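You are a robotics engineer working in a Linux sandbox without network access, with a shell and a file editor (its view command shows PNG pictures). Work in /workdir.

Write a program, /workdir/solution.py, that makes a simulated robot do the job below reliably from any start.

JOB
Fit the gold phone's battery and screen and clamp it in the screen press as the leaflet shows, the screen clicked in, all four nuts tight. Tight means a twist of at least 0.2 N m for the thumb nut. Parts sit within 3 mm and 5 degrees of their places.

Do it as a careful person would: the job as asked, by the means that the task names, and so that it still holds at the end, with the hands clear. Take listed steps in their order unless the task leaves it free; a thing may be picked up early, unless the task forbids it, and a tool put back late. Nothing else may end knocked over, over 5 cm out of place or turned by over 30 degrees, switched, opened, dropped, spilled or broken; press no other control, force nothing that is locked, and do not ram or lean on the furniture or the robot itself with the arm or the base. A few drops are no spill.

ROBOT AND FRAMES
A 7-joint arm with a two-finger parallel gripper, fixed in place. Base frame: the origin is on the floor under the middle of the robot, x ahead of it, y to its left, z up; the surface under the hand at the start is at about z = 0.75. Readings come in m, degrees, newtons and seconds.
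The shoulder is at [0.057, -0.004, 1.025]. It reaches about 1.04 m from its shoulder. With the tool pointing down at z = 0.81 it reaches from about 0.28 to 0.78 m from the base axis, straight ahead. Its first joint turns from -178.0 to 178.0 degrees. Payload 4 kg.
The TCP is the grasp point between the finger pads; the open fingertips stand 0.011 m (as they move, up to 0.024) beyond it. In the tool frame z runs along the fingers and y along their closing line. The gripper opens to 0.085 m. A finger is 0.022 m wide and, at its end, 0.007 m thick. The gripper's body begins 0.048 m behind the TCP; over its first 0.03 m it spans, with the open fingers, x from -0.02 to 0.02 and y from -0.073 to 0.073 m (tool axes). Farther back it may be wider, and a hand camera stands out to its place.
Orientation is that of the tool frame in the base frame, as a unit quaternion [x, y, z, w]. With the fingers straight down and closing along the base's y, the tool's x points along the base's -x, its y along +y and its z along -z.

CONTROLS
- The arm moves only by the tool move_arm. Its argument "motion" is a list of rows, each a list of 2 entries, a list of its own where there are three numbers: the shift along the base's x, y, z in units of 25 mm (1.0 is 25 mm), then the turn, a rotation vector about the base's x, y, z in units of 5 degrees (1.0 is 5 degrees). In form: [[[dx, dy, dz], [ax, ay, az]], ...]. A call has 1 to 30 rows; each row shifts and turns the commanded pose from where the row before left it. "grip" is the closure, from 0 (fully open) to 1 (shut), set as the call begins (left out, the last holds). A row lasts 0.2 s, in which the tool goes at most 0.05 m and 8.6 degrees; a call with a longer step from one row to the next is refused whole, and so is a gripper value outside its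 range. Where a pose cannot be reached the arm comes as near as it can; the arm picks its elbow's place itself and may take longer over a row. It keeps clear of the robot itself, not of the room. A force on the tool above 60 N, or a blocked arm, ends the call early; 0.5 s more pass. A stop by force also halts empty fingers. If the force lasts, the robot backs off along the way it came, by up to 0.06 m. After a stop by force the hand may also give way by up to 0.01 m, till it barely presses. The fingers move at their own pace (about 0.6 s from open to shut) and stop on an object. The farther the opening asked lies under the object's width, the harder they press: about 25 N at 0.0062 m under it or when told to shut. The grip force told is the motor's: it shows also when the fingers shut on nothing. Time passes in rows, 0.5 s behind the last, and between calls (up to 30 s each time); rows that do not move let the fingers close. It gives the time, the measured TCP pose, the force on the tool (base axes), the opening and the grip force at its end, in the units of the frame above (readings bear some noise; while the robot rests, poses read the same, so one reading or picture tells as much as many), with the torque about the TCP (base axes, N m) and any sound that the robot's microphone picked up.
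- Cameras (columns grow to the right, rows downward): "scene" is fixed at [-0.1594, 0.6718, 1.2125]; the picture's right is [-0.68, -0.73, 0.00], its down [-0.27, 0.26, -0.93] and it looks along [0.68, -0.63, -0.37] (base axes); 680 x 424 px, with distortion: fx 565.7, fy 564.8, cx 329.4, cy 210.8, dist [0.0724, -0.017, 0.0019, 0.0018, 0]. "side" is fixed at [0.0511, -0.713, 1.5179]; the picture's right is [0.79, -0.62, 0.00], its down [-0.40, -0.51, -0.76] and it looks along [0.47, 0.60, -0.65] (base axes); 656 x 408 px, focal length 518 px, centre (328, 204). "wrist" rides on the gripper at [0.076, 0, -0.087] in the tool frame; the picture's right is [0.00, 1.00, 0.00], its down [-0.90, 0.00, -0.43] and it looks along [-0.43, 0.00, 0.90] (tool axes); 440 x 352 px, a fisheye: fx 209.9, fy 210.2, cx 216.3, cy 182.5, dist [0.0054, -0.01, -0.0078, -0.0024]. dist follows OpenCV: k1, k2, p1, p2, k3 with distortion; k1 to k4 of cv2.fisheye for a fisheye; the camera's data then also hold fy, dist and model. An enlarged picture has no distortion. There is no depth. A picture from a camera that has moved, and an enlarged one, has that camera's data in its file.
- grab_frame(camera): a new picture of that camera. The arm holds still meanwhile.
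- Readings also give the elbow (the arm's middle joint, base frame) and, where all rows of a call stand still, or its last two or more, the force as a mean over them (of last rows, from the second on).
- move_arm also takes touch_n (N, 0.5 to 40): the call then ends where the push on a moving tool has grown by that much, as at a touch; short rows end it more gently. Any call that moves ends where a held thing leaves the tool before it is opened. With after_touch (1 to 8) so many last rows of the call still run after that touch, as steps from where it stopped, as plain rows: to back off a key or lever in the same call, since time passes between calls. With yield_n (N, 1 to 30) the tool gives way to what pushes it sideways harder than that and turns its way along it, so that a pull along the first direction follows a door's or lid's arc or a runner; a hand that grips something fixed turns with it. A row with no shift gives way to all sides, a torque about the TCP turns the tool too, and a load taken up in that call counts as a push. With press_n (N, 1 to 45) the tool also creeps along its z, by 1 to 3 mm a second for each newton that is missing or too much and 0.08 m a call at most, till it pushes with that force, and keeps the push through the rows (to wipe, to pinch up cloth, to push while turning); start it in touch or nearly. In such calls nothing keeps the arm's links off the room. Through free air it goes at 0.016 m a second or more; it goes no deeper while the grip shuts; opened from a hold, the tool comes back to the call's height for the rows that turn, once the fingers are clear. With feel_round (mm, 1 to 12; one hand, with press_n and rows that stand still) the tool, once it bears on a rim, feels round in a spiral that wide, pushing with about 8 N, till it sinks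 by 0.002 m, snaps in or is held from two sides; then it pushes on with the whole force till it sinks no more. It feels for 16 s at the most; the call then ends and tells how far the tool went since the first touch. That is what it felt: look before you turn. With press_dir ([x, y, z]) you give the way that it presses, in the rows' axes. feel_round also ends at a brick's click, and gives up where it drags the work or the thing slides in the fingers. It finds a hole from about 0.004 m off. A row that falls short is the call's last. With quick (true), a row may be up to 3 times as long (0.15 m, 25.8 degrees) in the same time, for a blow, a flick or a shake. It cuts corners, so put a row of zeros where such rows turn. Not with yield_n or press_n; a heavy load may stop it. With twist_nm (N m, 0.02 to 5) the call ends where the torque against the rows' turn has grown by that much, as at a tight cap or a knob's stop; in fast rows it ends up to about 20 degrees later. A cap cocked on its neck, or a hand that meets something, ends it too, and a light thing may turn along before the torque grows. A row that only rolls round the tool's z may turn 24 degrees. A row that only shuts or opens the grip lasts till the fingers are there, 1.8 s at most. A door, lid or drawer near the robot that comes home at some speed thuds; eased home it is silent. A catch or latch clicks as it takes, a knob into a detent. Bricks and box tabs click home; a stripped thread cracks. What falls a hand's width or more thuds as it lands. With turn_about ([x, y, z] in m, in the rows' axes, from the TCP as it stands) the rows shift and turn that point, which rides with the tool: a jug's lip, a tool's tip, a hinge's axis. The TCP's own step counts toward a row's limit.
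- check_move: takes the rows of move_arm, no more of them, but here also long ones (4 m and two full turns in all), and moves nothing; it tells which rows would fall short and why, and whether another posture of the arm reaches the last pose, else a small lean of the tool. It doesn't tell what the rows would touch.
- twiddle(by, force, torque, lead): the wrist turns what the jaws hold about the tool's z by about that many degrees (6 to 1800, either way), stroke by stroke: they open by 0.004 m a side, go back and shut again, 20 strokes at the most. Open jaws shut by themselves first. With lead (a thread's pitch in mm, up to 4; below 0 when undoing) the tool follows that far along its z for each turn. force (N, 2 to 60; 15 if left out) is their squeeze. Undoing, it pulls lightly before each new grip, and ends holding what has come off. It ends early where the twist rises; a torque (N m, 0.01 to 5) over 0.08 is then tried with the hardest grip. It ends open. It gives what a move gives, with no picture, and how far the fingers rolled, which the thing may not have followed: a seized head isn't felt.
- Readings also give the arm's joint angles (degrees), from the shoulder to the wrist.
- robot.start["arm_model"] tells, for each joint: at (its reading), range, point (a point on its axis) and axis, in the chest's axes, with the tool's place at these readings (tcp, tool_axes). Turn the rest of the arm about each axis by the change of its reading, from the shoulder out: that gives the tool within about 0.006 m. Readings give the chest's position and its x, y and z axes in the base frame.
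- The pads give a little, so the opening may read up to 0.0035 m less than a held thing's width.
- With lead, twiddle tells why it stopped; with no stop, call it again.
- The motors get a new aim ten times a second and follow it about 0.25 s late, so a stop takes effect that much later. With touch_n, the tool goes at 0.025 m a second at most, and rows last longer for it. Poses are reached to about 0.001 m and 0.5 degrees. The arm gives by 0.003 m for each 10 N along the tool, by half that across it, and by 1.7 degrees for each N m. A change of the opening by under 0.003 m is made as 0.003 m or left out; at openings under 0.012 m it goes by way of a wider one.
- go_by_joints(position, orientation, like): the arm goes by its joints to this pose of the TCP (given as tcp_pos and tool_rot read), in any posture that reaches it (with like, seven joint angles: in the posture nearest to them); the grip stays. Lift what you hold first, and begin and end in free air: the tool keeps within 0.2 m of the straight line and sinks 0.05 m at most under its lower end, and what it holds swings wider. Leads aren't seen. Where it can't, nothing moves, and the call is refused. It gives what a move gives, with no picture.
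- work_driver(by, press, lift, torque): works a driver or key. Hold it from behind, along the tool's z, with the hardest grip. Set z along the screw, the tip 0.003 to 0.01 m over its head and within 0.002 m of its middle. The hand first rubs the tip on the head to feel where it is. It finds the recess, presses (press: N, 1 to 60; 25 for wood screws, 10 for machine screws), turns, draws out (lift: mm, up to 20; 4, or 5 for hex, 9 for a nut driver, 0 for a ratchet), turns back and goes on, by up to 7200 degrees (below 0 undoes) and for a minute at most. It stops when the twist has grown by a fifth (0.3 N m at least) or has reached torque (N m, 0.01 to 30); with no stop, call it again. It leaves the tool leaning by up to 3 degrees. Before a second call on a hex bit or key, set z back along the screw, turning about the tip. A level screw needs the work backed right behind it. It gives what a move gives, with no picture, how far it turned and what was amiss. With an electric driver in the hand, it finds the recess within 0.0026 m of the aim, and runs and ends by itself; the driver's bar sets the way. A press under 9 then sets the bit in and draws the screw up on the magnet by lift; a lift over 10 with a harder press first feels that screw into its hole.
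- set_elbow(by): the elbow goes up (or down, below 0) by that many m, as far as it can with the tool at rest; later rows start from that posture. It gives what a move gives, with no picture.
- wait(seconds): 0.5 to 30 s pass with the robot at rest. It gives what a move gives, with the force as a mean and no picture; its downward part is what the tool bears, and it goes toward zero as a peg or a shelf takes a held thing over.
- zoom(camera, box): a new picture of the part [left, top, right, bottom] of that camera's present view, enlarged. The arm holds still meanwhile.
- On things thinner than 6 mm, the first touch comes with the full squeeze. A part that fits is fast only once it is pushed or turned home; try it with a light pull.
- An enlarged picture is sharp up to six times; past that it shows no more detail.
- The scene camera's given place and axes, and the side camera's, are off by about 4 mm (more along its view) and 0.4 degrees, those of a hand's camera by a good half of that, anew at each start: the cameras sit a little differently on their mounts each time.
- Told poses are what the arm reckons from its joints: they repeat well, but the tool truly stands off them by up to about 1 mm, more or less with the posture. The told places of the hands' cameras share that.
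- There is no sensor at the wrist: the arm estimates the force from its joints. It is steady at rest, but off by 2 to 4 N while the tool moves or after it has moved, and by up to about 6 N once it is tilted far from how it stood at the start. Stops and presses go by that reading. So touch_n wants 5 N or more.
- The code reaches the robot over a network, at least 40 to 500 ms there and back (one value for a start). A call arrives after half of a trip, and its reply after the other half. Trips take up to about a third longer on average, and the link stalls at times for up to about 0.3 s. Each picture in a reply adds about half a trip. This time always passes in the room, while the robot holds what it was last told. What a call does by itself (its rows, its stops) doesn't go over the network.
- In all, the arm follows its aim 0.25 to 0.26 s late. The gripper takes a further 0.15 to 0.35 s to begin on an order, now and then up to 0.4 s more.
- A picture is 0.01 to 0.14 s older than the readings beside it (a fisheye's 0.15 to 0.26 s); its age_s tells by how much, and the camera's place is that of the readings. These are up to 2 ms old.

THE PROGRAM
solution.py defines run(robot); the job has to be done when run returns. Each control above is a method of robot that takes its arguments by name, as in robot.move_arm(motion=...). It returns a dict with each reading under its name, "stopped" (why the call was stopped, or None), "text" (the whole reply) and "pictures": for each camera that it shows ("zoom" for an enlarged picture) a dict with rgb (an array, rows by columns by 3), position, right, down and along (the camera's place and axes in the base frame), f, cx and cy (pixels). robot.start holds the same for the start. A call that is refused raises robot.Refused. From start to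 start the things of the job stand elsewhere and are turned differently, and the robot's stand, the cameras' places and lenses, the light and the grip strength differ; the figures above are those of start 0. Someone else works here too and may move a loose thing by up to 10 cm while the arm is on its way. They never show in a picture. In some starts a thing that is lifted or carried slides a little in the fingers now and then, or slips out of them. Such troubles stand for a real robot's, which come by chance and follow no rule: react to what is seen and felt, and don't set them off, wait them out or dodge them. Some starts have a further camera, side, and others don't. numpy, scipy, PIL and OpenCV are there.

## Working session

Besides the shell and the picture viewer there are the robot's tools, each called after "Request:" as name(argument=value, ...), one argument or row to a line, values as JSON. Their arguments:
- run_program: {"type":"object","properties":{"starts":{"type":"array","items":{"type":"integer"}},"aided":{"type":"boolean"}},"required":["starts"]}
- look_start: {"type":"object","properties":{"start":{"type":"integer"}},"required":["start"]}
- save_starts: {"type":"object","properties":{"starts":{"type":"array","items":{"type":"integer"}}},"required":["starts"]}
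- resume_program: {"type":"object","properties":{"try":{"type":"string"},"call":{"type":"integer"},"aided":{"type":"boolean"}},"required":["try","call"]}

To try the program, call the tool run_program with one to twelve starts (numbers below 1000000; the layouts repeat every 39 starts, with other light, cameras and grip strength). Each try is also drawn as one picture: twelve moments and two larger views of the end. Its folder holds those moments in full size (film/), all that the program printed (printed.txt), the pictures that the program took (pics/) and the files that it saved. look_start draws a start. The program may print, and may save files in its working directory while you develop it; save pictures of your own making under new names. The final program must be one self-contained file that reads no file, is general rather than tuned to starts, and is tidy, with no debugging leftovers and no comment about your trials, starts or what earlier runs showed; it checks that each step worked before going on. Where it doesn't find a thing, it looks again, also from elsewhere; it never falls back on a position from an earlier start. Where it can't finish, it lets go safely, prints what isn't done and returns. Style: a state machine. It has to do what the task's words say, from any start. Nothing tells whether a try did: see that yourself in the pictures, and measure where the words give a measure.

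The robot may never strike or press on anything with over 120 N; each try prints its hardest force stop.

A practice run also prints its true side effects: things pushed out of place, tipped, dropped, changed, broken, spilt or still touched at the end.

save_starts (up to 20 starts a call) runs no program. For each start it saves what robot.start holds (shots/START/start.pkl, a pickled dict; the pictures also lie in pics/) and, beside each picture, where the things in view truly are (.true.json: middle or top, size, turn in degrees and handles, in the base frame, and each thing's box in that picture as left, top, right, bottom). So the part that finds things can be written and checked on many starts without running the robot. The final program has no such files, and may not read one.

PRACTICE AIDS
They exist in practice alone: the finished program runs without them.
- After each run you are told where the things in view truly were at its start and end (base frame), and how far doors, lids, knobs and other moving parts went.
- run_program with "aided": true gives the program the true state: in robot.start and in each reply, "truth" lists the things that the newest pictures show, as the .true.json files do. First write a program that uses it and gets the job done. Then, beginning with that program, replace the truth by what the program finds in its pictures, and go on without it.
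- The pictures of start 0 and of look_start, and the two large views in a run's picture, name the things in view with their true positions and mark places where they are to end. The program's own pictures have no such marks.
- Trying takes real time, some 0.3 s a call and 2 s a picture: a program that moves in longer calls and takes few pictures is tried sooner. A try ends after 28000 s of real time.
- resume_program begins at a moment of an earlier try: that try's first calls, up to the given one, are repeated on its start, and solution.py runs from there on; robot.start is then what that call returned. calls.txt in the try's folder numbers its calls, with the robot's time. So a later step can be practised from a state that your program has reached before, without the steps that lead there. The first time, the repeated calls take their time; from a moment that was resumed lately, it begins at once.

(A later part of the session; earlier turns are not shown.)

Request:
run_program(
  starts=[0,1,2,3,4,5],
  aided=true,
)

```text
start 0: the program ran to its end; ended at 162 s after 123 calls; force stops 0; side effects: none; picture: runs/014_start0/film.png
truly, at the start (base frame, m): corner stop middle [0.489, 0.321, 0.765], turned 130.0 degrees; corner stop middle [0.417, -0.015, 0.762], turned 16.0 degrees; corner stop middle [0.683, 0.056, 0.762], turned -142.0 degrees; corner stop middle [0.475, 0.016, 0.762], turned -90.0 degrees; silicone pad middle [0.506, 0.185, 0.763], turned -90.0 degrees; phone body middle [0.594, 0.185, 0.765], turned -90.0 degrees; slim battery middle [0.676, 0.185, 0.763], turned -90.0 degrees; rubber cushion middle [0.522, -0.23, 0.764], turned -90.0 degrees; pressure plate middle [0.61, -0.23, 0.765], turned -90.0 degrees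; clamp bar middle [0.406, -0.353, 0.759], turned -134.0 degrees; clamp bar middle [0.712, -0.385, 0.758], turned -129.0 degrees; phone screen middle [0.436, -0.23, 0.762], turned -90.0 degrees; thumb nut middle [0.579, 0.341, 0.758], turned -51.0 degrees; thumb nut middle [0.476, -0.074, 0.758], turned 59.0 degrees; thumb nut middle [0.379, 0.318, 0.758], turned 15.0 degrees; thumb nut middle [0.65, 0.256, 0.761], turned 176.0 degrees
truly, at the end (base frame, m): corner stop middle [0.489, 0.321, 0.765], turned 130.0 degrees; corner stop middle [0.417, -0.015, 0.762], turned 16.0 degrees; corner stop middle [0.683, 0.056, 0.762], turned -142.0 degrees; corner stop middle [0.475, 0.016, 0.762], turned -90.0 degrees; silicone pad middle [0.506, 0.185, 0.763], turned -90.0 degrees; phone body middle [0.594, 0.186, 0.765], turned -90.0 degrees; slim battery middle [0.676, 0.185, 0.763], turned -90.0 degrees; rubber cushion middle [0.522, -0.23, 0.764], turned -90.0 degrees; pressure plate middle [0.61, -0.23, 0.765], turned -90.0 degrees; clamp bar middle [0.406, -0.353, 0.759], turned -134.0 degrees; clamp bar middle [0.712, -0.385, 0.758], turned -129.0 degrees; phone screen middle [0.594, 0.186, 0.768], turned -90.0 degrees; thumb nut middle [0.579, 0.341, 0.758], turned -51.0 degrees; thumb nut middle [0.476, -0.074, 0.758], turned 59.0 degrees; thumb nut middle [0.379, 0.318, 0.758], turned 15.0 degrees; thumb nut middle [0.65, 0.256, 0.761], turned 176.0 degrees

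start 1: the program ran to its end; ended at 179 s after 112 calls; force stops 0; side effects: none; picture: runs/014_start1/film.png
truly, at the start (base frame, m): corner stop middle [0.49, 0.227, 0.765], turned 0.0 degrees; corner stop middle [0.444, 0.02, 0.762], turned -25.0 degrees; corner stop middle [0.621, -0.055, 0.762], turned 43.0 degrees; corner stop middle [0.344, 0.092, 0.765], turned -101.0 degrees; silicone pad middle [0.456, 0.135, 0.763], turned -90.0 degrees; phone body middle [0.544, 0.135, 0.765], turned -90.0 degrees; slim battery middle [0.626, 0.135, 0.763], turned -90.0 degrees; rubber cushion middle [0.472, -0.28, 0.764], turned -90.0 degrees; pressure plate middle [0.56, -0.28, 0.765], turned -90.0 degrees; clamp bar middle [0.408, -0.078, 0.756], turned 161.0 degrees; clamp bar middle [0.623, -0.401, 0.759], turned -111.0 degrees; phone screen middle [0.386, -0.28, 0.762], turned -90.0 degrees; thumb nut middle [0.575, 0.237, 0.761], turned 114.0 degrees; thumb nut middle [0.347, 0.022, 0.758], turned 164.0 degrees; thumb nut middle [0.615, 0.018, 0.758], turned -150.0 degrees; thumb nut middle [0.539, 0.039, 0.758], turned -171.0 degrees
truly, at the end (base frame, m): corner stop middle [0.49, 0.227, 0.765], turned 0.0 degrees; corner stop middle [0.444, 0.02, 0.762], turned -25.0 degrees; corner stop middle [0.621, -0.055, 0.762], turned 43.0 degrees; corner stop middle [0.344, 0.092, 0.765], turned -101.0 degrees; silicone pad middle [0.456, 0.135, 0.763], turned -90.0 degrees; phone body middle [0.545, 0.135, 0.765], turned -90.0 degrees; slim battery middle [0.626, 0.135, 0.763], turned -90.0 degrees; rubber cushion middle [0.472, -0.28, 0.764], turned -90.0 degrees; pressure plate middle [0.56, -0.28, 0.765], turned -90.0 degrees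; clamp bar middle [0.408, -0.078, 0.756], turned 161.0 degrees; clamp bar middle [0.623, -0.401, 0.759], turned -111.0 degrees; phone screen middle [0.545, 0.135, 0.768], turned -90.0 degrees; thumb nut middle [0.575, 0.237, 0.761], turned 114.0 degrees; thumb nut middle [0.347, 0.022, 0.758], turned 164.0 degrees; thumb nut middle [0.615, 0.018, 0.758], turned -150.0 degrees; thumb nut middle [0.539, 0.039, 0.758], turned -171.0 degrees

start 2: the program ran to its end; ended at 152 s after 113 calls; force stops 0; side effects: none; picture: runs/014_start2/film.png
truly, at the start (base frame, m): corner stop middle [0.467, -0.119, 0.762], turned 97.0 degrees; corner stop middle [0.548, -0.096, 0.762], turned 33.0 degrees; corner stop middle [0.433, 0.116, 0.762], turned -1.0 degrees; corner stop middle [0.5, -0.247, 0.762], turned -114.0 degrees; silicone pad middle [0.556, 0.035, 0.763], turned -90.0 degrees; phone body middle [0.644, 0.035, 0.765], turned -90.0 degrees; slim battery middle [0.726, 0.035, 0.763], turned -90.0 degrees; rubber cushion middle [0.556, -0.371, 0.764], turned -87.0 degrees; pressure plate middle [0.644, -0.366, 0.765], turned -87.0 degrees; clamp bar middle [0.702, -0.501, 0.759], turned -49.0 degrees; clamp bar middle [0.708, -0.338, 0.759], turned 12.0 degrees; phone screen middle [0.47, -0.375, 0.762], turned -87.0 degrees; thumb nut middle [0.421, 0.04, 0.758], turned 151.0 degrees; thumb nut middle [0.428, 0.171, 0.758], turned -39.0 degrees; thumb nut middle [0.8, 0.111, 0.758], turned -74.0 degrees; thumb nut middle [0.554, 0.182, 0.76], turned 118.0 degrees
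truly, at the end (base frame, m): corner stop middle [0.467, -0.119, 0.762], turned 97.0 degrees; corner stop middle [0.548, -0.096, 0.762], turned 33.0 degrees; corner stop middle [0.433, 0.116, 0.762], turned -1.0 degrees; corner stop middle [0.5, -0.247, 0.762], turned -114.0 degrees; silicone pad middle [0.556, 0.035, 0.763], turned -90.0 degrees; phone body middle [0.644, 0.035, 0.765], turned -90.0 degrees; slim battery middle [0.726, 0.035, 0.763], turned -90.0 degrees; rubber cushion middle [0.556, -0.371, 0.764], turned -87.0 degrees; pressure plate middle [0.644, -0.366, 0.765], turned -87.0 degrees; clamp bar middle [0.702, -0.501, 0.759], turned -49.0 degrees; clamp bar middle [0.708, -0.338, 0.759], turned 12.0 degrees; phone screen middle [0.644, 0.035, 0.768], turned -90.0 degrees; thumb nut middle [0.421, 0.04, 0.758], turned 151.0 degrees; thumb nut middle [0.428, 0.171, 0.758], turned -39.0 degrees; thumb nut middle [0.8, 0.111, 0.758], turned -74.0 degrees; thumb nut middle [0.554, 0.182, 0.76], turned 118.0 degrees

start 3: the program ran to its end; ended at 146 s after 108 calls; force stops 0; side effects: none; picture: runs/014_start3/film.png
truly, at the start (base frame, m): corner stop middle [0.437, -0.146, 0.762], turned -137.0 degrees; corner stop middle [0.393, -0.024, 0.765], turned 11.0 degrees; corner stop middle [0.477, -0.21, 0.762], turned -59.0 degrees; corner stop middle [0.401, -0.236, 0.762], turned -89.0 degrees; silicone pad middle [0.495, 0.039, 0.763], turned -89.0 degrees; phone body middle [0.583, 0.04, 0.765], turned -89.0 degrees; slim battery middle [0.665, 0.041, 0.763], turned -89.0 degrees; rubber cushion middle [0.522, -0.38, 0.764], turned -90.0 degrees; pressure plate middle [0.61, -0.38, 0.765], turned -90.0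 degrees; clamp bar middle [0.489, -0.538, 0.758], turned 165.0 degrees; clamp bar middle [0.685, -0.526, 0.759], turned -142.0 degrees; phone screen middle [0.436, -0.38, 0.762], turned -90.0 degrees; thumb nut middle [0.688, -0.106, 0.758], turned -4.0 degrees; thumb nut middle [0.415, -0.073, 0.758], turned 74.0 degrees; thumb nut middle [0.682, 0.175, 0.761], turned -72.0 degrees; thumb nut middle [0.578, -0.062, 0.758], turned 0.0 degrees
truly, at the end (base frame, m): corner stop middle [0.437, -0.146, 0.762], turned -137.0 degrees; corner stop middle [0.394, -0.024, 0.765], turned 11.0 degrees; corner stop middle [0.477, -0.21, 0.762], turned -59.0 degrees; corner stop middle [0.401, -0.236, 0.762], turned -89.0 degrees; silicone pad middle [0.495, 0.039, 0.763], turned -89.0 degrees; phone body middle [0.585, 0.04, 0.765], turned -89.0 degrees; slim battery middle [0.665, 0.041, 0.763], turned -89.0 degrees; rubber cushion middle [0.522, -0.38, 0.764], turned -90.0 degrees; pressure plate middle [0.61, -0.38, 0.765], turned -90.0 degrees; clamp bar middle [0.489, -0.538, 0.758], turned 165.0 degrees; clamp bar middle [0.685, -0.526, 0.759], turned -142.0 degrees; phone screen middle [0.585, 0.04, 0.768], turned -89.0 degrees; thumb nut middle [0.688, -0.106, 0.758], turned -4.0 degrees; thumb nut middle [0.415, -0.073, 0.758], turned 74.0 degrees; thumb nut middle [0.683, 0.174, 0.761], turned -72.0 degrees; thumb nut middle [0.578, -0.062, 0.758], turned 0.0 degrees

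start 4: the program ran to its end; ended at 143 s after 109 calls; force stops 0; side effects: none; picture: runs/014_start4/film.png
truly, at the start (base frame, m): corner stop middle [0.372, 0.265, 0.762], turned -76.0 degrees; corner stop middle [0.392, 0.015, 0.762], turned -10.0 degrees; corner stop middle [0.461, -0.147, 0.762], turned 122.0 degrees; corner stop middle [0.398, -0.125, 0.762], turned 152.0 degrees; silicone pad middle [0.506, 0.135, 0.763], turned -90.0 degrees; phone body middle [0.594, 0.135, 0.765], turned -90.0 degrees; slim battery middle [0.676, 0.135, 0.763], turned -90.0 degrees; rubber cushion middle [0.519, -0.285, 0.764], turned -91.0 degrees; pressure plate middle [0.607, -0.286, 0.765], turned -91.0 degrees; clamp bar middle [0.502, -0.42, 0.759], turned 27.0 degrees; clamp bar middle [0.678, -0.448, 0.758], turned 152.0 degrees; phone screen middle [0.433, -0.283, 0.762], turned -91.0 degrees; thumb nut middle [0.384, 0.168, 0.758], turned -59.0 degrees; thumb nut middle [0.437, -0.049, 0.758], turned 78.0 degrees; thumb nut middle [0.464, 0.272, 0.761], turned 74.0 degrees; thumb nut middle [0.708, 0.211, 0.761], turned -36.0 degrees
truly, at the end (base frame, m): corner stop middle [0.372, 0.265, 0.762], turned -76.0 degrees; corner stop middle [0.392, 0.015, 0.762], turned -10.0 degrees; corner stop middle [0.461, -0.147, 0.762], turned 122.0 degrees; corner stop middle [0.398, -0.125, 0.762], turned 152.0 degrees; silicone pad middle [0.506, 0.135, 0.763], turned -90.0 degrees; phone body middle [0.595, 0.138, 0.765], turned -90.0 degrees; slim battery middle [0.676, 0.135, 0.763], turned -90.0 degrees; rubber cushion middle [0.519, -0.285, 0.764], turned -91.0 degrees; pressure plate middle [0.607, -0.286, 0.765], turned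 -91.0 degrees; clamp bar middle [0.502, -0.42, 0.759], turned 27.0 degrees; clamp bar middle [0.678, -0.448, 0.758], turned 152.0 degrees; phone screen middle [0.595, 0.138, 0.768], turned -90.0 degrees; thumb nut middle [0.384, 0.168, 0.758], turned -59.0 degrees; thumb nut middle [0.437, -0.049, 0.758], turned 78.0 degrees; thumb nut middle [0.464, 0.272, 0.761], turned 74.0 degrees; thumb nut middle [0.708, 0.211, 0.761], turned -36.0 degrees

start 5: the program ran to its end; ended at 179 s after 118 calls; force stops 0; side effects: none; picture: runs/014_start5/film.png
truly, at the start (base frame, m): corner stop middle [0.425, 0.013, 0.762], turned -141.0 degrees; corner stop middle [0.502, -0.072, 0.762], turned 130.0 degrees; corner stop middle [0.724, 0.075, 0.762], turned 111.0 degrees; corner stop middle [0.445, -0.059, 0.762], turned 70.0 degrees; silicone pad middle [0.556, 0.185, 0.763], turned -90.0 degrees; phone body middle [0.644, 0.185, 0.765], turned -90.0 degrees; slim battery middle [0.726, 0.185, 0.763], turned -90.0 degrees; rubber cushion middle [0.572, -0.23, 0.764], turned -90.0 degrees; pressure plate middle [0.66, -0.23, 0.765], turned -90.0 degrees; clamp bar middle [0.468, -0.387, 0.758], turned 143.0 degrees; clamp bar middle [0.74, -0.405, 0.756], turned 117.0 degrees; phone screen middle [0.486, -0.23, 0.762], turned -90.0 degrees; thumb nut middle [0.523, 0.033, 0.758], turned -147.0 degrees; thumb nut middle [0.444, 0.356, 0.758], turned -168.0 degrees; thumb nut middle [0.643, 0.338, 0.758], turned 52.0 degrees; thumb nut middle [0.822, 0.32, 0.758], turned 0.0 degrees
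truly, at the end (base frame, m): corner stop middle [0.425, 0.013, 0.762], turned -141.0 degrees; corner stop middle [0.502, -0.072, 0.762], turned 130.0 degrees; corner stop middle [0.724, 0.075, 0.762], turned 111.0 degrees; corner stop middle [0.445, -0.059, 0.762], turned 70.0 degrees; silicone pad middle [0.556, 0.185, 0.763], turned -90.0 degrees; phone body middle [0.643, 0.184, 0.765], turned -90.0 degrees; slim battery middle [0.726, 0.185, 0.763], turned -90.0 degrees; rubber cushion middle [0.572, -0.23, 0.764], turned -90.0 degrees; pressure plate middle [0.66, -0.23, 0.765], turned -90.0 degrees; clamp bar middle [0.468, -0.387, 0.758], turned 143.0 degrees; clamp bar middle [0.74, -0.405, 0.756], turned 117.0 degrees; phone screen middle [0.643, 0.184, 0.768], turned -90.0 degrees; thumb nut middle [0.523, 0.033, 0.758], turned -147.0 degrees; thumb nut middle [0.444, 0.356, 0.758], turned -168.0 degrees; thumb nut middle [0.643, 0.338, 0.758], turned 52.0 degrees; thumb nut middle [0.822, 0.32, 0.758], turned 0.0 degrees
```

```bash
cd /workdir; for s in 0 1 2 3 4 5; do echo == $s; grep -v -E "zoom|grab|wait|elbow" runs/014_start$s/log.txt | grep -E "touch_n|^(fit|pre|rub|load (8|28))|True|STOP|grip=0.39" | sed 's/move_arm motion=//; s/ q3=.* q7=[-0-9]*//; s/Tz[-0-9.]* //' | cut -c1-170; grep held runs/014_start$s/log.txt | head -1; done
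```

```text
== 0
#52 1 grip=0.39 t71.0 (-205.5 147.5 15.4|-0.2 0.0 180.0) F[-0.4, -1.7, 1.3] g54.9/9.6  
#82 12 touch_n=6 t110.2 (-0.4 -0.2 27.6|0.0 0.2 -180.0) F[-1.1, 0.3, 1.4] g54.9/9.4 STOP:stopped in row 9: TOUCH 
fitted SCREEN (-0.2 -0.4 8.4|0.9 0.1 0.1) 0.82 0.96
#100 14 touch_n=6 t131.4 (0.1 -0.1 33.9|0.1 0.2 -89.9) F[-1.5, 0.2, 4.0] g24.1/0.1 STOP:stopped in row 9: TOUCH 
load 8 [-1.1  0.7  8.7] (0.2 0.1 33.6|0.1 0.0 -90.0) False
load 24 [ 0.3 -0.4 22.5] (0.7 0.5 31.6|0.3 -0.8 -90.1) True
#113 4 t150.8 (2.1 1.5 32.8|0.1 0.1 -90.1) F[-1.4, -1.1, 2.1] g23.2/0.1 STOP:stopped in row 4: the held thing left the tool 
pressed SCREEN (0.8 0.3 7.4|0.8 -0.2 0.1) 0.87 0.83
held (0.1 -0.1 0.8|0.7 0.1 -0.0) 0.98 0.86
== 1
#50 1 grip=0.39 t82.6 (-205.1 147.7 15.1|-0.1 0.1 179.9) F[1.5, 1.0, 1.1] g54.8/8.3  
#74 12 touch_n=6 t121.8 (-0.9 -1.2 27.3|-0.0 -0.2 -180.0) F[-0.1, 0.6, 2.5] g54.8/11.2 STOP:stopped in row 9: TOUCH 
fitted SCREEN (-0.1 -0.0 8.6|0.1 0.2 -0.0) 0.87 1.00
#92 13 touch_n=6 t147.9 (-0.1 -0.6 33.7|-0.1 0.1 -89.9) F[1.0, 1.4, 2.5] g24.4/0.0 STOP:stopped in row 9: TOUCH 
load 8 [-0.1 -0.1  9.1] (0.0 -0.8 33.3|-0.0 -0.1 -89.9) False
load 20 [-0.3 -0.2 19.2] (0.1 -1.2 32.0|-0.0 -0.5 -89.9) True
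pressed SCREEN (-0.2 -1.0 7.6|1.5 0.2 0.1) 0.80 0.89
held (0.5 -0.0 1.7|1.8 0.3 -0.0) 0.99 0.87
== 2
#51 1 grip=0.39 t72.1 (-199.6 163.6 14.7|-0.2 -0.2 -177.0) F[-1.6, -0.9, 2.5] g55.0/7.8  
#72 12 touch_n=6 t100.8 (-0.4 0.9 27.2|0.1 -0.2 179.9) F[-1.6, -0.8, 2.2] g55.0/8.2 STOP:stopped in row 9: TOUCH 
fitted SCREEN (-0.8 0.2 8.5|0.1 -0.1 -0.1) 0.88 1.00
#91 13 touch_n=6 t123.8 (-0.0 0.6 34.0|-0.1 0.0 -89.9) F[-2.2, -1.0, 2.8] g24.2/0.1 STOP:stopped in row 9: TOUCH 
load 8 [0.2 0.  7. ] (-0.2 1.3 33.6|-0.1 -0.2 -89.9) False
load 24 [ 0.6 -0.2 22.3] (-0.3 1.2 32.1|-0.0 -0.8 -89.9) True
pressed SCREEN (-0.8 0.1 7.4|0.1 -0.1 -0.1) 0.83 0.82
held (-0.3 0.2 1.3|0.9 -0.0 0.0) 0.99 0.81
== 3
#51 1 grip=0.39 t71.2 (-205.2 147.9 13.2|-0.0 0.2 179.9) F[1.0, 0.6, 0.7] g54.8/9.7  
#69 13 touch_n=6 t96.3 (-0.2 -1.4 27.5|-0.1 0.2 -179.7) F[0.3, -0.6, 2.4] g54.8/10.2 STOP:stopped in row 8: TOUCH 
fitted SCREEN (-0.2 0.2 8.7|-0.0 -0.1 0.3) 0.88 1.00
#88 14 touch_n=6 t120.5 (-0.2 -0.9 34.0|0.1 -0.1 -90.8) F[0.8, 0.7, 3.2] g24.1/0.1 STOP:stopped in row 11: TOUCH 
load 8 [ 1.1 -0.3  8.2] (-0.4 -1.4 33.7|0.1 -0.2 -90.8) False
load 20 [-0.6 -1.3 19. ] (-0.4 -2.0 32.3|0.2 -0.6 -90.8) True
pressed SCREEN (-0.8 -1.8 7.9|0.9 0.0 0.4) 0.90 0.91
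held (-0.2 0.1 2.4|2.1 0.3 -0.2) 0.96 0.85
== 4
#49 1 grip=0.39 t66.6 (-207.7 151.1 16.0|0.2 0.0 179.0) F[-0.4, 1.2, -0.8] g55.1/13.2  
#71 12 touch_n=6 t96.5 (1.8 -0.3 27.4|0.1 -0.1 -179.7) F[-0.1, 0.7, 0.2] g55.1/13.4 STOP:stopped in row 11: TOUCH 
fitted SCREEN (1.1 -0.6 8.3|0.2 -0.1 0.3) 0.92 1.00
#89 14 touch_n=6 t117.7 (0.8 -0.5 33.9|-0.2 0.0 -90.1) F[0.4, 3.2, 2.6] g24.1/0.0 STOP:stopped in row 10: TOUCH 
load 8 [0.2 1.  7.2] (0.9 -0.2 33.6|-0.1 -0.3 -90.1) False
load 20 [-0.1  0.6 20.1] (1.6 -0.5 31.9|-0.1 -0.8 -90.3) True
pressed SCREEN (2.2 -0.7 7.6|-0.0 -0.2 0.4) 0.89 0.78
held (-0.4 -0.0 1.1|0.1 0.1 -0.1) 0.99 0.85
== 5
#51 1 grip=0.39 t79.9 (-205.8 146.9 14.4|0.1 0.2 -179.7) F[-1.0, 0.3, 1.5] g54.8/12.0  
#78 12 touch_n=6 t120.5 (0.1 1.5 27.4|0.1 0.1 -180.0) F[0.2, -0.3, 3.3] g54.8/11.6 STOP:stopped in row 7: TOUCH 
fitted SCREEN (-0.1 0.6 8.7|0.5 -0.2 -0.0) 0.85 1.00
#96 13 touch_n=6 t145.2 (-0.1 1.6 34.1|-0.1 0.1 -89.8) F[-0.8, 0.2, 4.0] g24.1/0.1 STOP:stopped in row 9: TOUCH 
load 8 [-0.6 -0.7  6.9] (-0.3 1.5 33.9|-0.0 -0.1 -89.8) False
load 24 [-0.5 -1.  22.5] (-1.2 2.4 32.2|0.3 -0.9 -89.7) True
pressed SCREEN (-1.0 0.9 8.0|0.5 0.4 0.1) 0.87 0.93
held (-0.4 -0.1 0.6|1.0 0.3 -0.1) 0.98 0.88
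```

```bash
cd /workdir && wc -l src/*.py dev/*.py
```

```text
  172 src/p1_core.py
  243 src/p2_shapes.py
  197 src/p3_vision.py
  203 src/p4_arm.py
  142 src/p5_plan.py
    2 dev/all.py
   26 dev/ba0.py
   47 dev/base0.py
   40 dev/cal1.py
   13 dev/e1.py
   41 dev/e2.py
   25 dev/e3.py
   11 dev/e4.py
   18 dev/e5.py
   50 dev/m1.py
   18 dev/m1a.py
   33 dev/m1b.py
   23 dev/m1c.py
   24 dev/m1d.py
   11 dev/mont.py
   22 dev/ortho0.py
   40 dev/spy.py
   55 dev/t1.py
   10 dev/t2.py
   11 dev/t3.py
    8 dev/t4.py
   39 dev/util.py
   23 dev/v5.py
   10 dev/zs.py
 1557 total
```

```bash
cd /workdir && cat src/p1_core.py src/p2_shapes.py
```

```text
"""Fits a phone's battery and screen and clamps the phone in the screen press.

Lengths are in mm, angles in degrees, and a pose is a 4 x 4 matrix.
"""
import itertools

import cv2
import numpy as np
from scipy import ndimage
from scipy.optimize import least_squares
from scipy.spatial.transform import Rotation


class Trouble(Exception):
    """A step did not go as planned and may be tried again."""


# ---------------------------------------------------------------- geometry

UP = np.array([0.0, 0.0, 1.0])
TABLE_Z = 750.0
MAT_Z = TABLE_Z + 3.0


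def norm(v):
    return float(np.linalg.norm(v))


def unit(v):
    v = np.asarray(v, float)
    return v / np.maximum(np.linalg.norm(v, axis=-1, keepdims=True), 1e-9)


def wrap(angle):
    return (angle + 180.0) % 360.0 - 180.0


def bearing(v):
    return float(np.degrees(np.arctan2(v[1], v[0])))


def angle_between(a, b):
    return float(np.degrees(np.arccos(np.clip(unit(a) @ unit(b), -1, 1))))


def shift(x=0.0, y=0.0, z=0.0):
    pose = np.eye(4)
    pose[:3, 3] = x, y, z
    return pose


def turn(x=0.0, y=0.0, z=0.0):
    """The pose of a rotation vector."""
    pose = np.eye(4)
    pose[:3, :3] = cv2.Rodrigues(np.radians([x, y, z]))[0]
    return pose


def turn_vector(pose):
    return Rotation.from_matrix(pose[:3, :3]).as_rotvec(degrees=True)


def swing(a, b):
    """The shortest rotation vector that takes direction a to direction b."""
    return unit(np.cross(a, b)) * angle_between(a, b)


def level_pose(x, y, z, yaw):
    return shift(x, y, z) @ turn(z=yaw)


def inverse(pose):
    return np.linalg.inv(pose)


def apply(pose, points):
    return np.asarray(points, float) @ pose[:3, :3].T + pose[:3, 3]


def nudged(pose, step):
    """A pose shifted and turned in its own axes."""
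    return pose @ shift(*step[:3]) @ turn(*step[3:])


def turned_about(pose, point, vector):
    return shift(*point) @ turn(*vector) @ shift(*-np.asarray(point)) @ pose


def placed(pose, point):
    """The same orientation at another point."""
    return shift(*(point - pose[:3, 3])) @ pose


def raised(pose, height):
    return shift(z=height) @ pose


def tilt_of(pose):
    return angle_between(pose[:3, 2], UP)


def grid(xs, ys, z=0.0):
    """Points of a level plane; rows follow y and columns follow x."""
    x, y = np.meshgrid(xs, ys)
    return np.stack([x, y, np.full(x.shape, float(z))], -1)


def span(half, step):
    count = int(round(half / step))
    return np.arange(-count, count + 1) * float(step)


def peak_offset(before, peak, after):
    """Where a parabola through three samples peaks, from the middle one."""
    return 0.5 * (before - after) / np.minimum(before - 2 * peak + after, -1e-9)


# ---------------------------------------------------------------- pictures

class Picture:
    """One picture with its camera. For the hand camera, also the hand's pose and opening."""

    def __init__(self, data, mount=np.eye(4), tool=None, gap=None):
        self.rgb = np.asarray(data["rgb"], np.float32)
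        self.told = shift(*np.asarray(data["position"]) * 1000.0)
        axes = np.array([data["right"], data["down"], data["along"]]).T
        self.told[:3, :3] = Rotation.from_matrix(axes).as_matrix()
        self.focal = np.array([data["f"], data.get("fy", data["f"])], float)
        self.centre = np.array([data["cx"], data["cy"]]) - 0.5
        self.fisheye = data.get("model") == "fisheye"
        self.dist = np.asarray(data.get("dist", np.zeros(5)), float)
        self.tool, self.gap = tool, gap
        self.set_mount(mount)

    def set_mount(self, mount):
        """Applies the offset between the told camera and the true one."""
        self.camera = self.told @ mount
        self.to_camera = inverse(self.camera)
        self.eye = self.camera[:3, 3]

    def pixels_of(self, local):
        """Pixels of points that are given in the camera's axes."""
        if self.fisheye:
            radius = np.maximum(np.hypot(local[..., 0], local[..., 1]), 1e-9)
            theta = np.minimum(np.arctan2(radius, local[..., 2]), 1.4)
            bent = theta * np.polyval([*self.dist[3::-1], 1.0], theta ** 2)
            plane = local[..., :2] * (bent / radius)[..., None]
        else:
            plane = np.clip(local[..., :2] / np.maximum(local[..., 2:], 1.0), -9, 9)
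            if self.dist.any():
                square = np.minimum((plane ** 2).sum(-1, keepdims=True), 1.0)
                plane = plane * (1 + self.dist[0] * square + self.dist[1] * square ** 2)
        return plane * self.focal + self.centre

    def project(self, points):
        return self.pixels_of(apply(self.to_camera, points))

    def contains(self, pixels, margin=2.0):
        size = np.array(self.rgb.shape[1::-1]) - 1
        inside = ((pixels >= margin) & (pixels <= size - margin)).all(-1)
        if self.fisheye:
            inside &= np.linalg.norm((pixels - self.centre) / self.focal, axis=-1) < 0.98
        return inside

    def sample(self, pixels, image=None):
        """Colours at a two-dimensional array of pixels."""
        pixels = pixels.astype(np.float32)
        return cv2.remap(self.rgb if image is None else image, pixels[..., 0], pixels[..., 1],
                         cv2.INTER_LINEAR, borderMode=cv2.BORDER_REPLICATE)

    def colours(self, points):
        return self.sample(self.project(points))


# ---------------------------------------------------------------- colours

# Hue, saturation and brightness, each as (none, full, full, none); the bench top is grey 128.
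ANY = (-2e3, -1e3, 1e3, 2e3)
COLOURS = {
    "red": ((-25, -15, 12, 19), (0.28, 0.42, 2, 3), (25, 45, 1e3, 2e3)),
    "orange": ((13, 20, 31, 36), (0.42, 0.58, 2, 3), (40, 70, 1e3, 2e3)),
    "brass": ((27, 33, 61, 78), (0.22, 0.36, 2, 3), (40, 70, 1e3, 2e3)),
    "yellow": ((32, 38, 58, 72), (0.3, 0.5, 2, 3), (80, 120, 1e3, 2e3)),
    "gold": ((20, 29, 65, 95), (0.1, 0.2, 0.6, 0.72), (30, 60, 1e3, 2e3)),
    "green": ((100, 125, 168, 182), (0.2, 0.35, 2, 3), (15, 30, 1e3, 2e3)),
    "blue": ((185, 198, 222, 232), (0.3, 0.45, 2, 3), (45, 75, 1e3, 2e3)),
    "grey": (ANY, (-2, -1, 0.15, 0.28), (65, 100, 1e3, 2e3)),
    "slate": (ANY, (-2, -1, 0.17, 0.32), (25, 50, 135, 185)),
    "white": (ANY, (-2, -1, 0.17, 0.32), (110, 160, 1e3, 2e3)),
    "black": (ANY, (-2, -1, 0.32, 0.55), (-2, -1, 72, 108)),
    "any": (ANY, ANY, ANY),
}


def likeness(rgb, colour):
    """How much each pixel of an image looks like a named colour, from 0 to 1."""
    hsv = cv2.cvtColor(np.ascontiguousarray(rgb, np.float32), cv2.COLOR_RGB2HSV)
    hsv[..., 0] = (hsv[..., 0] + 60) % 360 - 60
    return np.prod([np.interp(hsv[..., i], band, (0, 1, 1, 0))
                    for i, band in enumerate(COLOURS[colour])], 0).astype(np.float32)


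# ---------------------------------------------------------------- shapes

LIGHT, DARK = 1, -1


def rectangle(x0, x1, y0, y1, radius=0.0):
    """A counter-clockwise outline with rounded corners."""
    corners = [(x1 - radius, y1 - radius), (x0 + radius, y1 - radius),
               (x0 + radius, y0 + radius), (x1 - radius, y0 + radius)]
    steps = (0, 30, 60, 90) if radius else (0,)
    return np.array([(x + radius * np.cos(a), y + radius * np.sin(a))
                     for k, (x, y) in enumerate(corners) for a in np.radians(np.add(steps, 90 * k))])


def slab(length, width, radius=0.0):
    return rectangle(-length / 2, length / 2, -width / 2, width / 2, radius)


def circle(radius, x=0.0, y=0.0, count=24):
    a = np.linspace(0, 2 * np.pi, count, endpoint=False)
    return np.c_[np.cos(a), np.sin(a)] * radius / np.cos(np.pi / count) + (x, y)


def ring(outline, z):
    return np.c_[outline, np.full(len(outline), float(z))]


def prism(outline, bottom, top):
    """A convex solid as planes (normal, offset) that are negative inside."""
    normals = unit(np.roll(outline, -1, 0) - outline) @ [[0, -1], [1, 0]]
    sides = np.c_[normals, np.zeros(len(outline)), -(normals * outline).sum(1)]
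    return np.vstack([sides, [0, 0, 1, -top], [0, 0, -1, bottom]])


def hidden(points, eye, solids, margin):
    """Which points cannot be seen from the eye past solids that are grown by a margin."""
    result = np.zeros(len(points), bool)
    for planes in solids:
        here = points @ planes[:, :3].T + planes[:, 3] - margin
        slope = planes[:, :3] @ eye + planes[:, 3] - margin - here
        crossing = -here / np.where(np.abs(slope) < 1e-9, 1e-9, slope)
        result |= np.where(slope < 0, crossing, 0).max(1) < np.where(slope >= 0, crossing, 1).min(1)
    return result


class Shape:
    """Edges, solids and coloured patches of a thing. Its origin is the middle of its foot."""

    def __init__(self, rings, colour, solids=None, spacing=2.0, fillet=0.0):
        self.colour, self.spacing, self.fillet = colour, spacing, fillet
        self.corners = np.vstack(rings)
        self.size = np.ptp(self.corners, axis=0)
        self.height = self.corners[:, 2].max()
        self.middle = np.array([0, 0, self.height - self.size[2] / 2])
        self.radius = np.linalg.norm(self.corners - self.middle, axis=1).max()
        widest = max(rings, key=lambda r: np.ptp(r[:, 0]))[:, :2]
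        self.solids = solids or [prism(widest, rings[0][0, 2], self.height)]
        self.edges = np.zeros((0, 4, 3))  # point, direction and the normals of the two faces
        self.marks = np.zeros(0)  # 1 round a light mark, -1 round a dark one, 0 on the body's own edges
        self.patches = []
        self._loft(rings)
        self.surface = self._surface_points()

    def _add_edge(self, a, b, face, other_face, mark=0):
        count = max(1, int(norm(b - a) / self.spacing))
        rows = [(a + (b - a) * (k + 0.5) / count, unit(b - a), face, other_face) for k in range(count)]
        self.edges = np.concatenate([self.edges, rows])
        self.marks = np.r_[self.marks, [mark] * count]

    def _loft(self, rings):
        count = len(rings[0])
        bands = [unit(np.cross(np.roll(low, -1, 0) - low, high - low)) for low, high in zip(rings, rings[1:])]
        faces = [np.tile(-UP, (count, 1)), *bands, np.tile(UP, (count, 1))]
        for level, points in enumerate(rings):
            below, above = faces[level], faces[level + 1]
            for k in range(count):
                if below[k] @ above[k] < 0.9:
                    self._add_edge(points[k], points[(k + 1) % count], below[k], above[k])
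                if level < len(bands) and above[k - 1] @ above[k] < 0.999:
                    self._add_edge(points[k], rings[level + 1][k], above[k - 1], above[k])

    def _surface_points(self):
        axes = [np.linspace(low, high, int((high - low) / 4) + 2)
                for low, high in zip(self.corners.min(0), self.corners.max(0))]
        points = np.array(list(itertools.product(*axes)))
        depth = np.min([(points @ s[:, :3].T + s[:, 3]).max(1) for s in self.solids], 0)
        return np.vstack([points[(depth < 0.01) & (depth > -1.5)], self.corners, self.edges[::2, 0]])

    def mark(self, tone, outline, z=None):
        """Adds the outline of a light or dark area on the upper side."""
        points = ring(outline, self.height if z is None else z)
        for a, b in zip(points, np.roll(points, -1, 0)):
            self._add_edge(a, b, UP, unit(np.cross(b - a, UP)), tone)
        return self

    def patch(self, colour, outline, hole=None, wanted=True):
        """Adds an area that, seen from above, has a colour (or has not)."""
        self.patches.append((colour, outline, hole, wanted))
        return self


def plain_slab(length, width, height, radius, fillet, colour):
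    outline = slab(length, width, radius)
    return Shape([ring(outline, 0), ring(outline, height)], colour, fillet=fillet)


def one_colour_slab(length, width, height, radius, fillet, colour):
    return (plain_slab(length, width, height, radius, fillet, colour)
            .patch(colour, slab(length - 4, width - 4))
            .patch(colour, slab(length + 26, width + 26), slab(length + 8, width + 8), wanted=False))


def stop_shape():
    def outline(inner):
        return np.array([(-14, -14), (14, -14), (14, inner), (inner, inner), (inner, 14), (-14, 14)], float)

    arms = [np.vstack([prism(rectangle(-14, x, -14, y), 0, 24), [*unit(bevel), -20.5 / 2 ** 0.5]])
            for x, y, bevel in ((14, -2, (0, 1, 1)), (-2, 14, (1, 0, 1)))]
    rings = [ring(outline(-2), 0), ring(outline(-2), 22.5), ring(outline(-3.5), 24)]
    return (Shape(rings, "red", arms, 1.5)
            .patch("red", circle(9)).patch("red", circle(36), circle(28), wanted=False))


def nut_shape():
    collar, head = circle(7.5, count=36), circle(12.6, count=36)
    rings = [ring(collar, 0), ring(collar, 6), ring(head, 6), ring(head, 16)]
    return (Shape(rings, "brass", [prism(collar, 0, 6), prism(head, 6, 16)], 1.0).mark(DARK, circle(4.1))
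            .patch("brass", circle(11), circle(5)).patch("brass", circle(26), circle(19), wanted=False))


def body_shape():
    bay, speaker, shield = rectangle(-41, 25, -9, 23), rectangle(-55, -46, -21, 21), rectangle(37, 51, 0, 18)
    return (plain_slab(122, 58, 7.2, 6.5, 0.5, "gold").mark(DARK, slab(119, 55, 5), 7.2)
            .mark(LIGHT, rectangle(35.5, 52.5, -2.0, 20.0, 1), 5)
            .mark(LIGHT, rectangle(-10, 20, -22.5, -14.5, 1), 5)
            .patch("gold", bay).patch("black", speaker).patch("grey", shield))


def battery_shape():
    return (plain_slab(68, 34, 3.6, 1.5, 0.5, "any").mark(LIGHT, rectangle(26.2, 33.2, -16, 16))
            .patch("slate", rectangle(-32, 23, -15, 15), rectangle(-28, 20, -5, 3))
            .patch("yellow", rectangle(28, 32, -14, 14))
            .patch("yellow", rectangle(16, 44, -24, 24), rectangle(24, 36, -18, 18), wanted=False))


def screen_shape():
    glass = rectangle(-51.7, 46, -24.3, 24.3)
    return (plain_slab(119, 55, 2, 5, 0.3, "white").mark(DARK, glass).patch("black", glass * 0.93)
            .patch("white", rectangle(48, 58, -24, 24)).patch("white", rectangle(-58, -53, -24, 24)))


STOP, NUT, BODY, BATTERY, SCREEN = stop_shape(), nut_shape(), body_shape(), battery_shape(), screen_shape()
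PAD = one_colour_slab(122, 58, 5, 6.5, 1, "blue")
CUSHION = one_colour_slab(122, 58, 6, 6.5, 1, "orange")
PLATE = one_colour_slab(122, 58, 9, 6.5, 1, "grey")
BAR = (one_colour_slab(118, 18, 12, 3, 0.5, "black")
       .mark(DARK, circle(3.3, -48, 0, 20)).mark(DARK, circle(3.3, 48, 0, 20)))

# The press's frame: origin in the middle of its top, x toward its label, y toward the bench's front.
SIGNS = np.array([(1, -1), (-1, -1), (1, 1), (-1, 1)])
PRESS_HEIGHT, PEG_HEIGHT, STUD_HEIGHT = 14.0, 8.0, 48.0
SCREWS = ring(SIGNS * (88.0, 50.0), 1.6)
PEGS = SIGNS * (67.5, 35.5)
STUDS = SIGNS * (28.0, 48.0)
LABEL = rectangle(82, 94, -18, 18, 2)
PRESS = (Shape([ring(slab(196, 120, 6), -PRESS_HEIGHT), ring(slab(196, 120, 6), 0)], "grey")
         .patch("yellow", rectangle(84, 92, -16, 16))
         .patch("yellow", rectangle(72, 104, -28, 28), rectangle(80, 96, -20, 20), wanted=False)
         .patch("grey", rectangle(-110, 78, -70, 70))
         .patch("green", rectangle(-200, 200, -110, 170), rectangle(-135, 135, -111, 171)))
BENCH = (-450.0, 430.0, -300.0, 238.0)
LEAFLET = np.array([[0, 0.894, 0.447, 129.7], [0, -1, 0, -330], [1, 0, 0, -216], [-1, 0, 0, -216],
                    [0, 0, 1, -262], [0, 0, -1, -PRESS_HEIGHT]])


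def fixed_points():
    """Points on what stands fixed on the bench: the press, the leaflet and the tray beside the bench."""
    posts = [ring(circle(3, x, y, 6), z) for places, top in ((STUDS, STUD_HEIGHT), (PEGS, PEG_HEIGHT))
             for x, y in places for z in np.arange(top, 0, -4)]
    leaflet = [(x, -136 - rise / 2, rise - PRESS_HEIGHT) for x in span(216, 12) for rise in range(0, 281, 10)]
    props = [(x, y, rise - PRESS_HEIGHT) for x in (-216, 216) for rise in range(0, 200, 12)
             for y in np.arange(-136 - rise / 2, -330, -12)]
    tray = grid(np.arange(438, 600, 10), np.arange(-100, 200, 10), 22).reshape(-1, 3)
    return np.vstack([PRESS.surface[PRESS.surface[:, 2] > -12], *posts, leaflet, props, tray])


# ---------------------------------------------------------------- the hand's shape

OPEN = 85.0
CAMERA_IN_TOOL = shift(75.7, 0, -87.3) @ turn(y=-25.5) @ turn(z=90)


def tip_length(gap):
    """How far the fingertips stand beyond the TCP at an opening."""
    return float(np.interp(gap, (0, 17, 34, 47, 60, 73, 85), (24.3, 24.3, 23.2, 21.5, 19.0, 15.5, 11.2)))


def hand_boxes(gap):
    """Boxes (x0, x1, y0, y1, z0, z1) round the hand, in the tool's axes. The first two are the pads."""
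    half, tip = gap / 2, tip_length(gap)
    finger = [(-11, 11, half, half + 7, tip - 38, tip),
              (-7.5, 7.5, half + 7, half + 14, tip - 42, tip - 6.5),
              (-14, 14, half, half + 33, tip - 62, tip - 42),
              (-20, 20, half / 2, min(half + 55, 75), -96, tip - 58)]
    both = [(x0, x1, *sorted((side * y0, side * y1)), z0, z1)
            for x0, x1, y0, y1, z0, z1 in finger for side in (-1, 1)]
    return np.array(both + [(-18, 18, -42, 42, -100, -48), (-61, 40, -42, 42, -150, -90),
                            (58, 98, -15, 15, -124, -84), (-46, 86, -50, 50, -330, -143)], float)


def hand_solids(tool, gap):
    """The parts of the hand that its camera sees."""
    return [prism(rectangle(*box[:4]), *box[4:]) @ inverse(tool) for box in hand_boxes(gap)[:9]]
```

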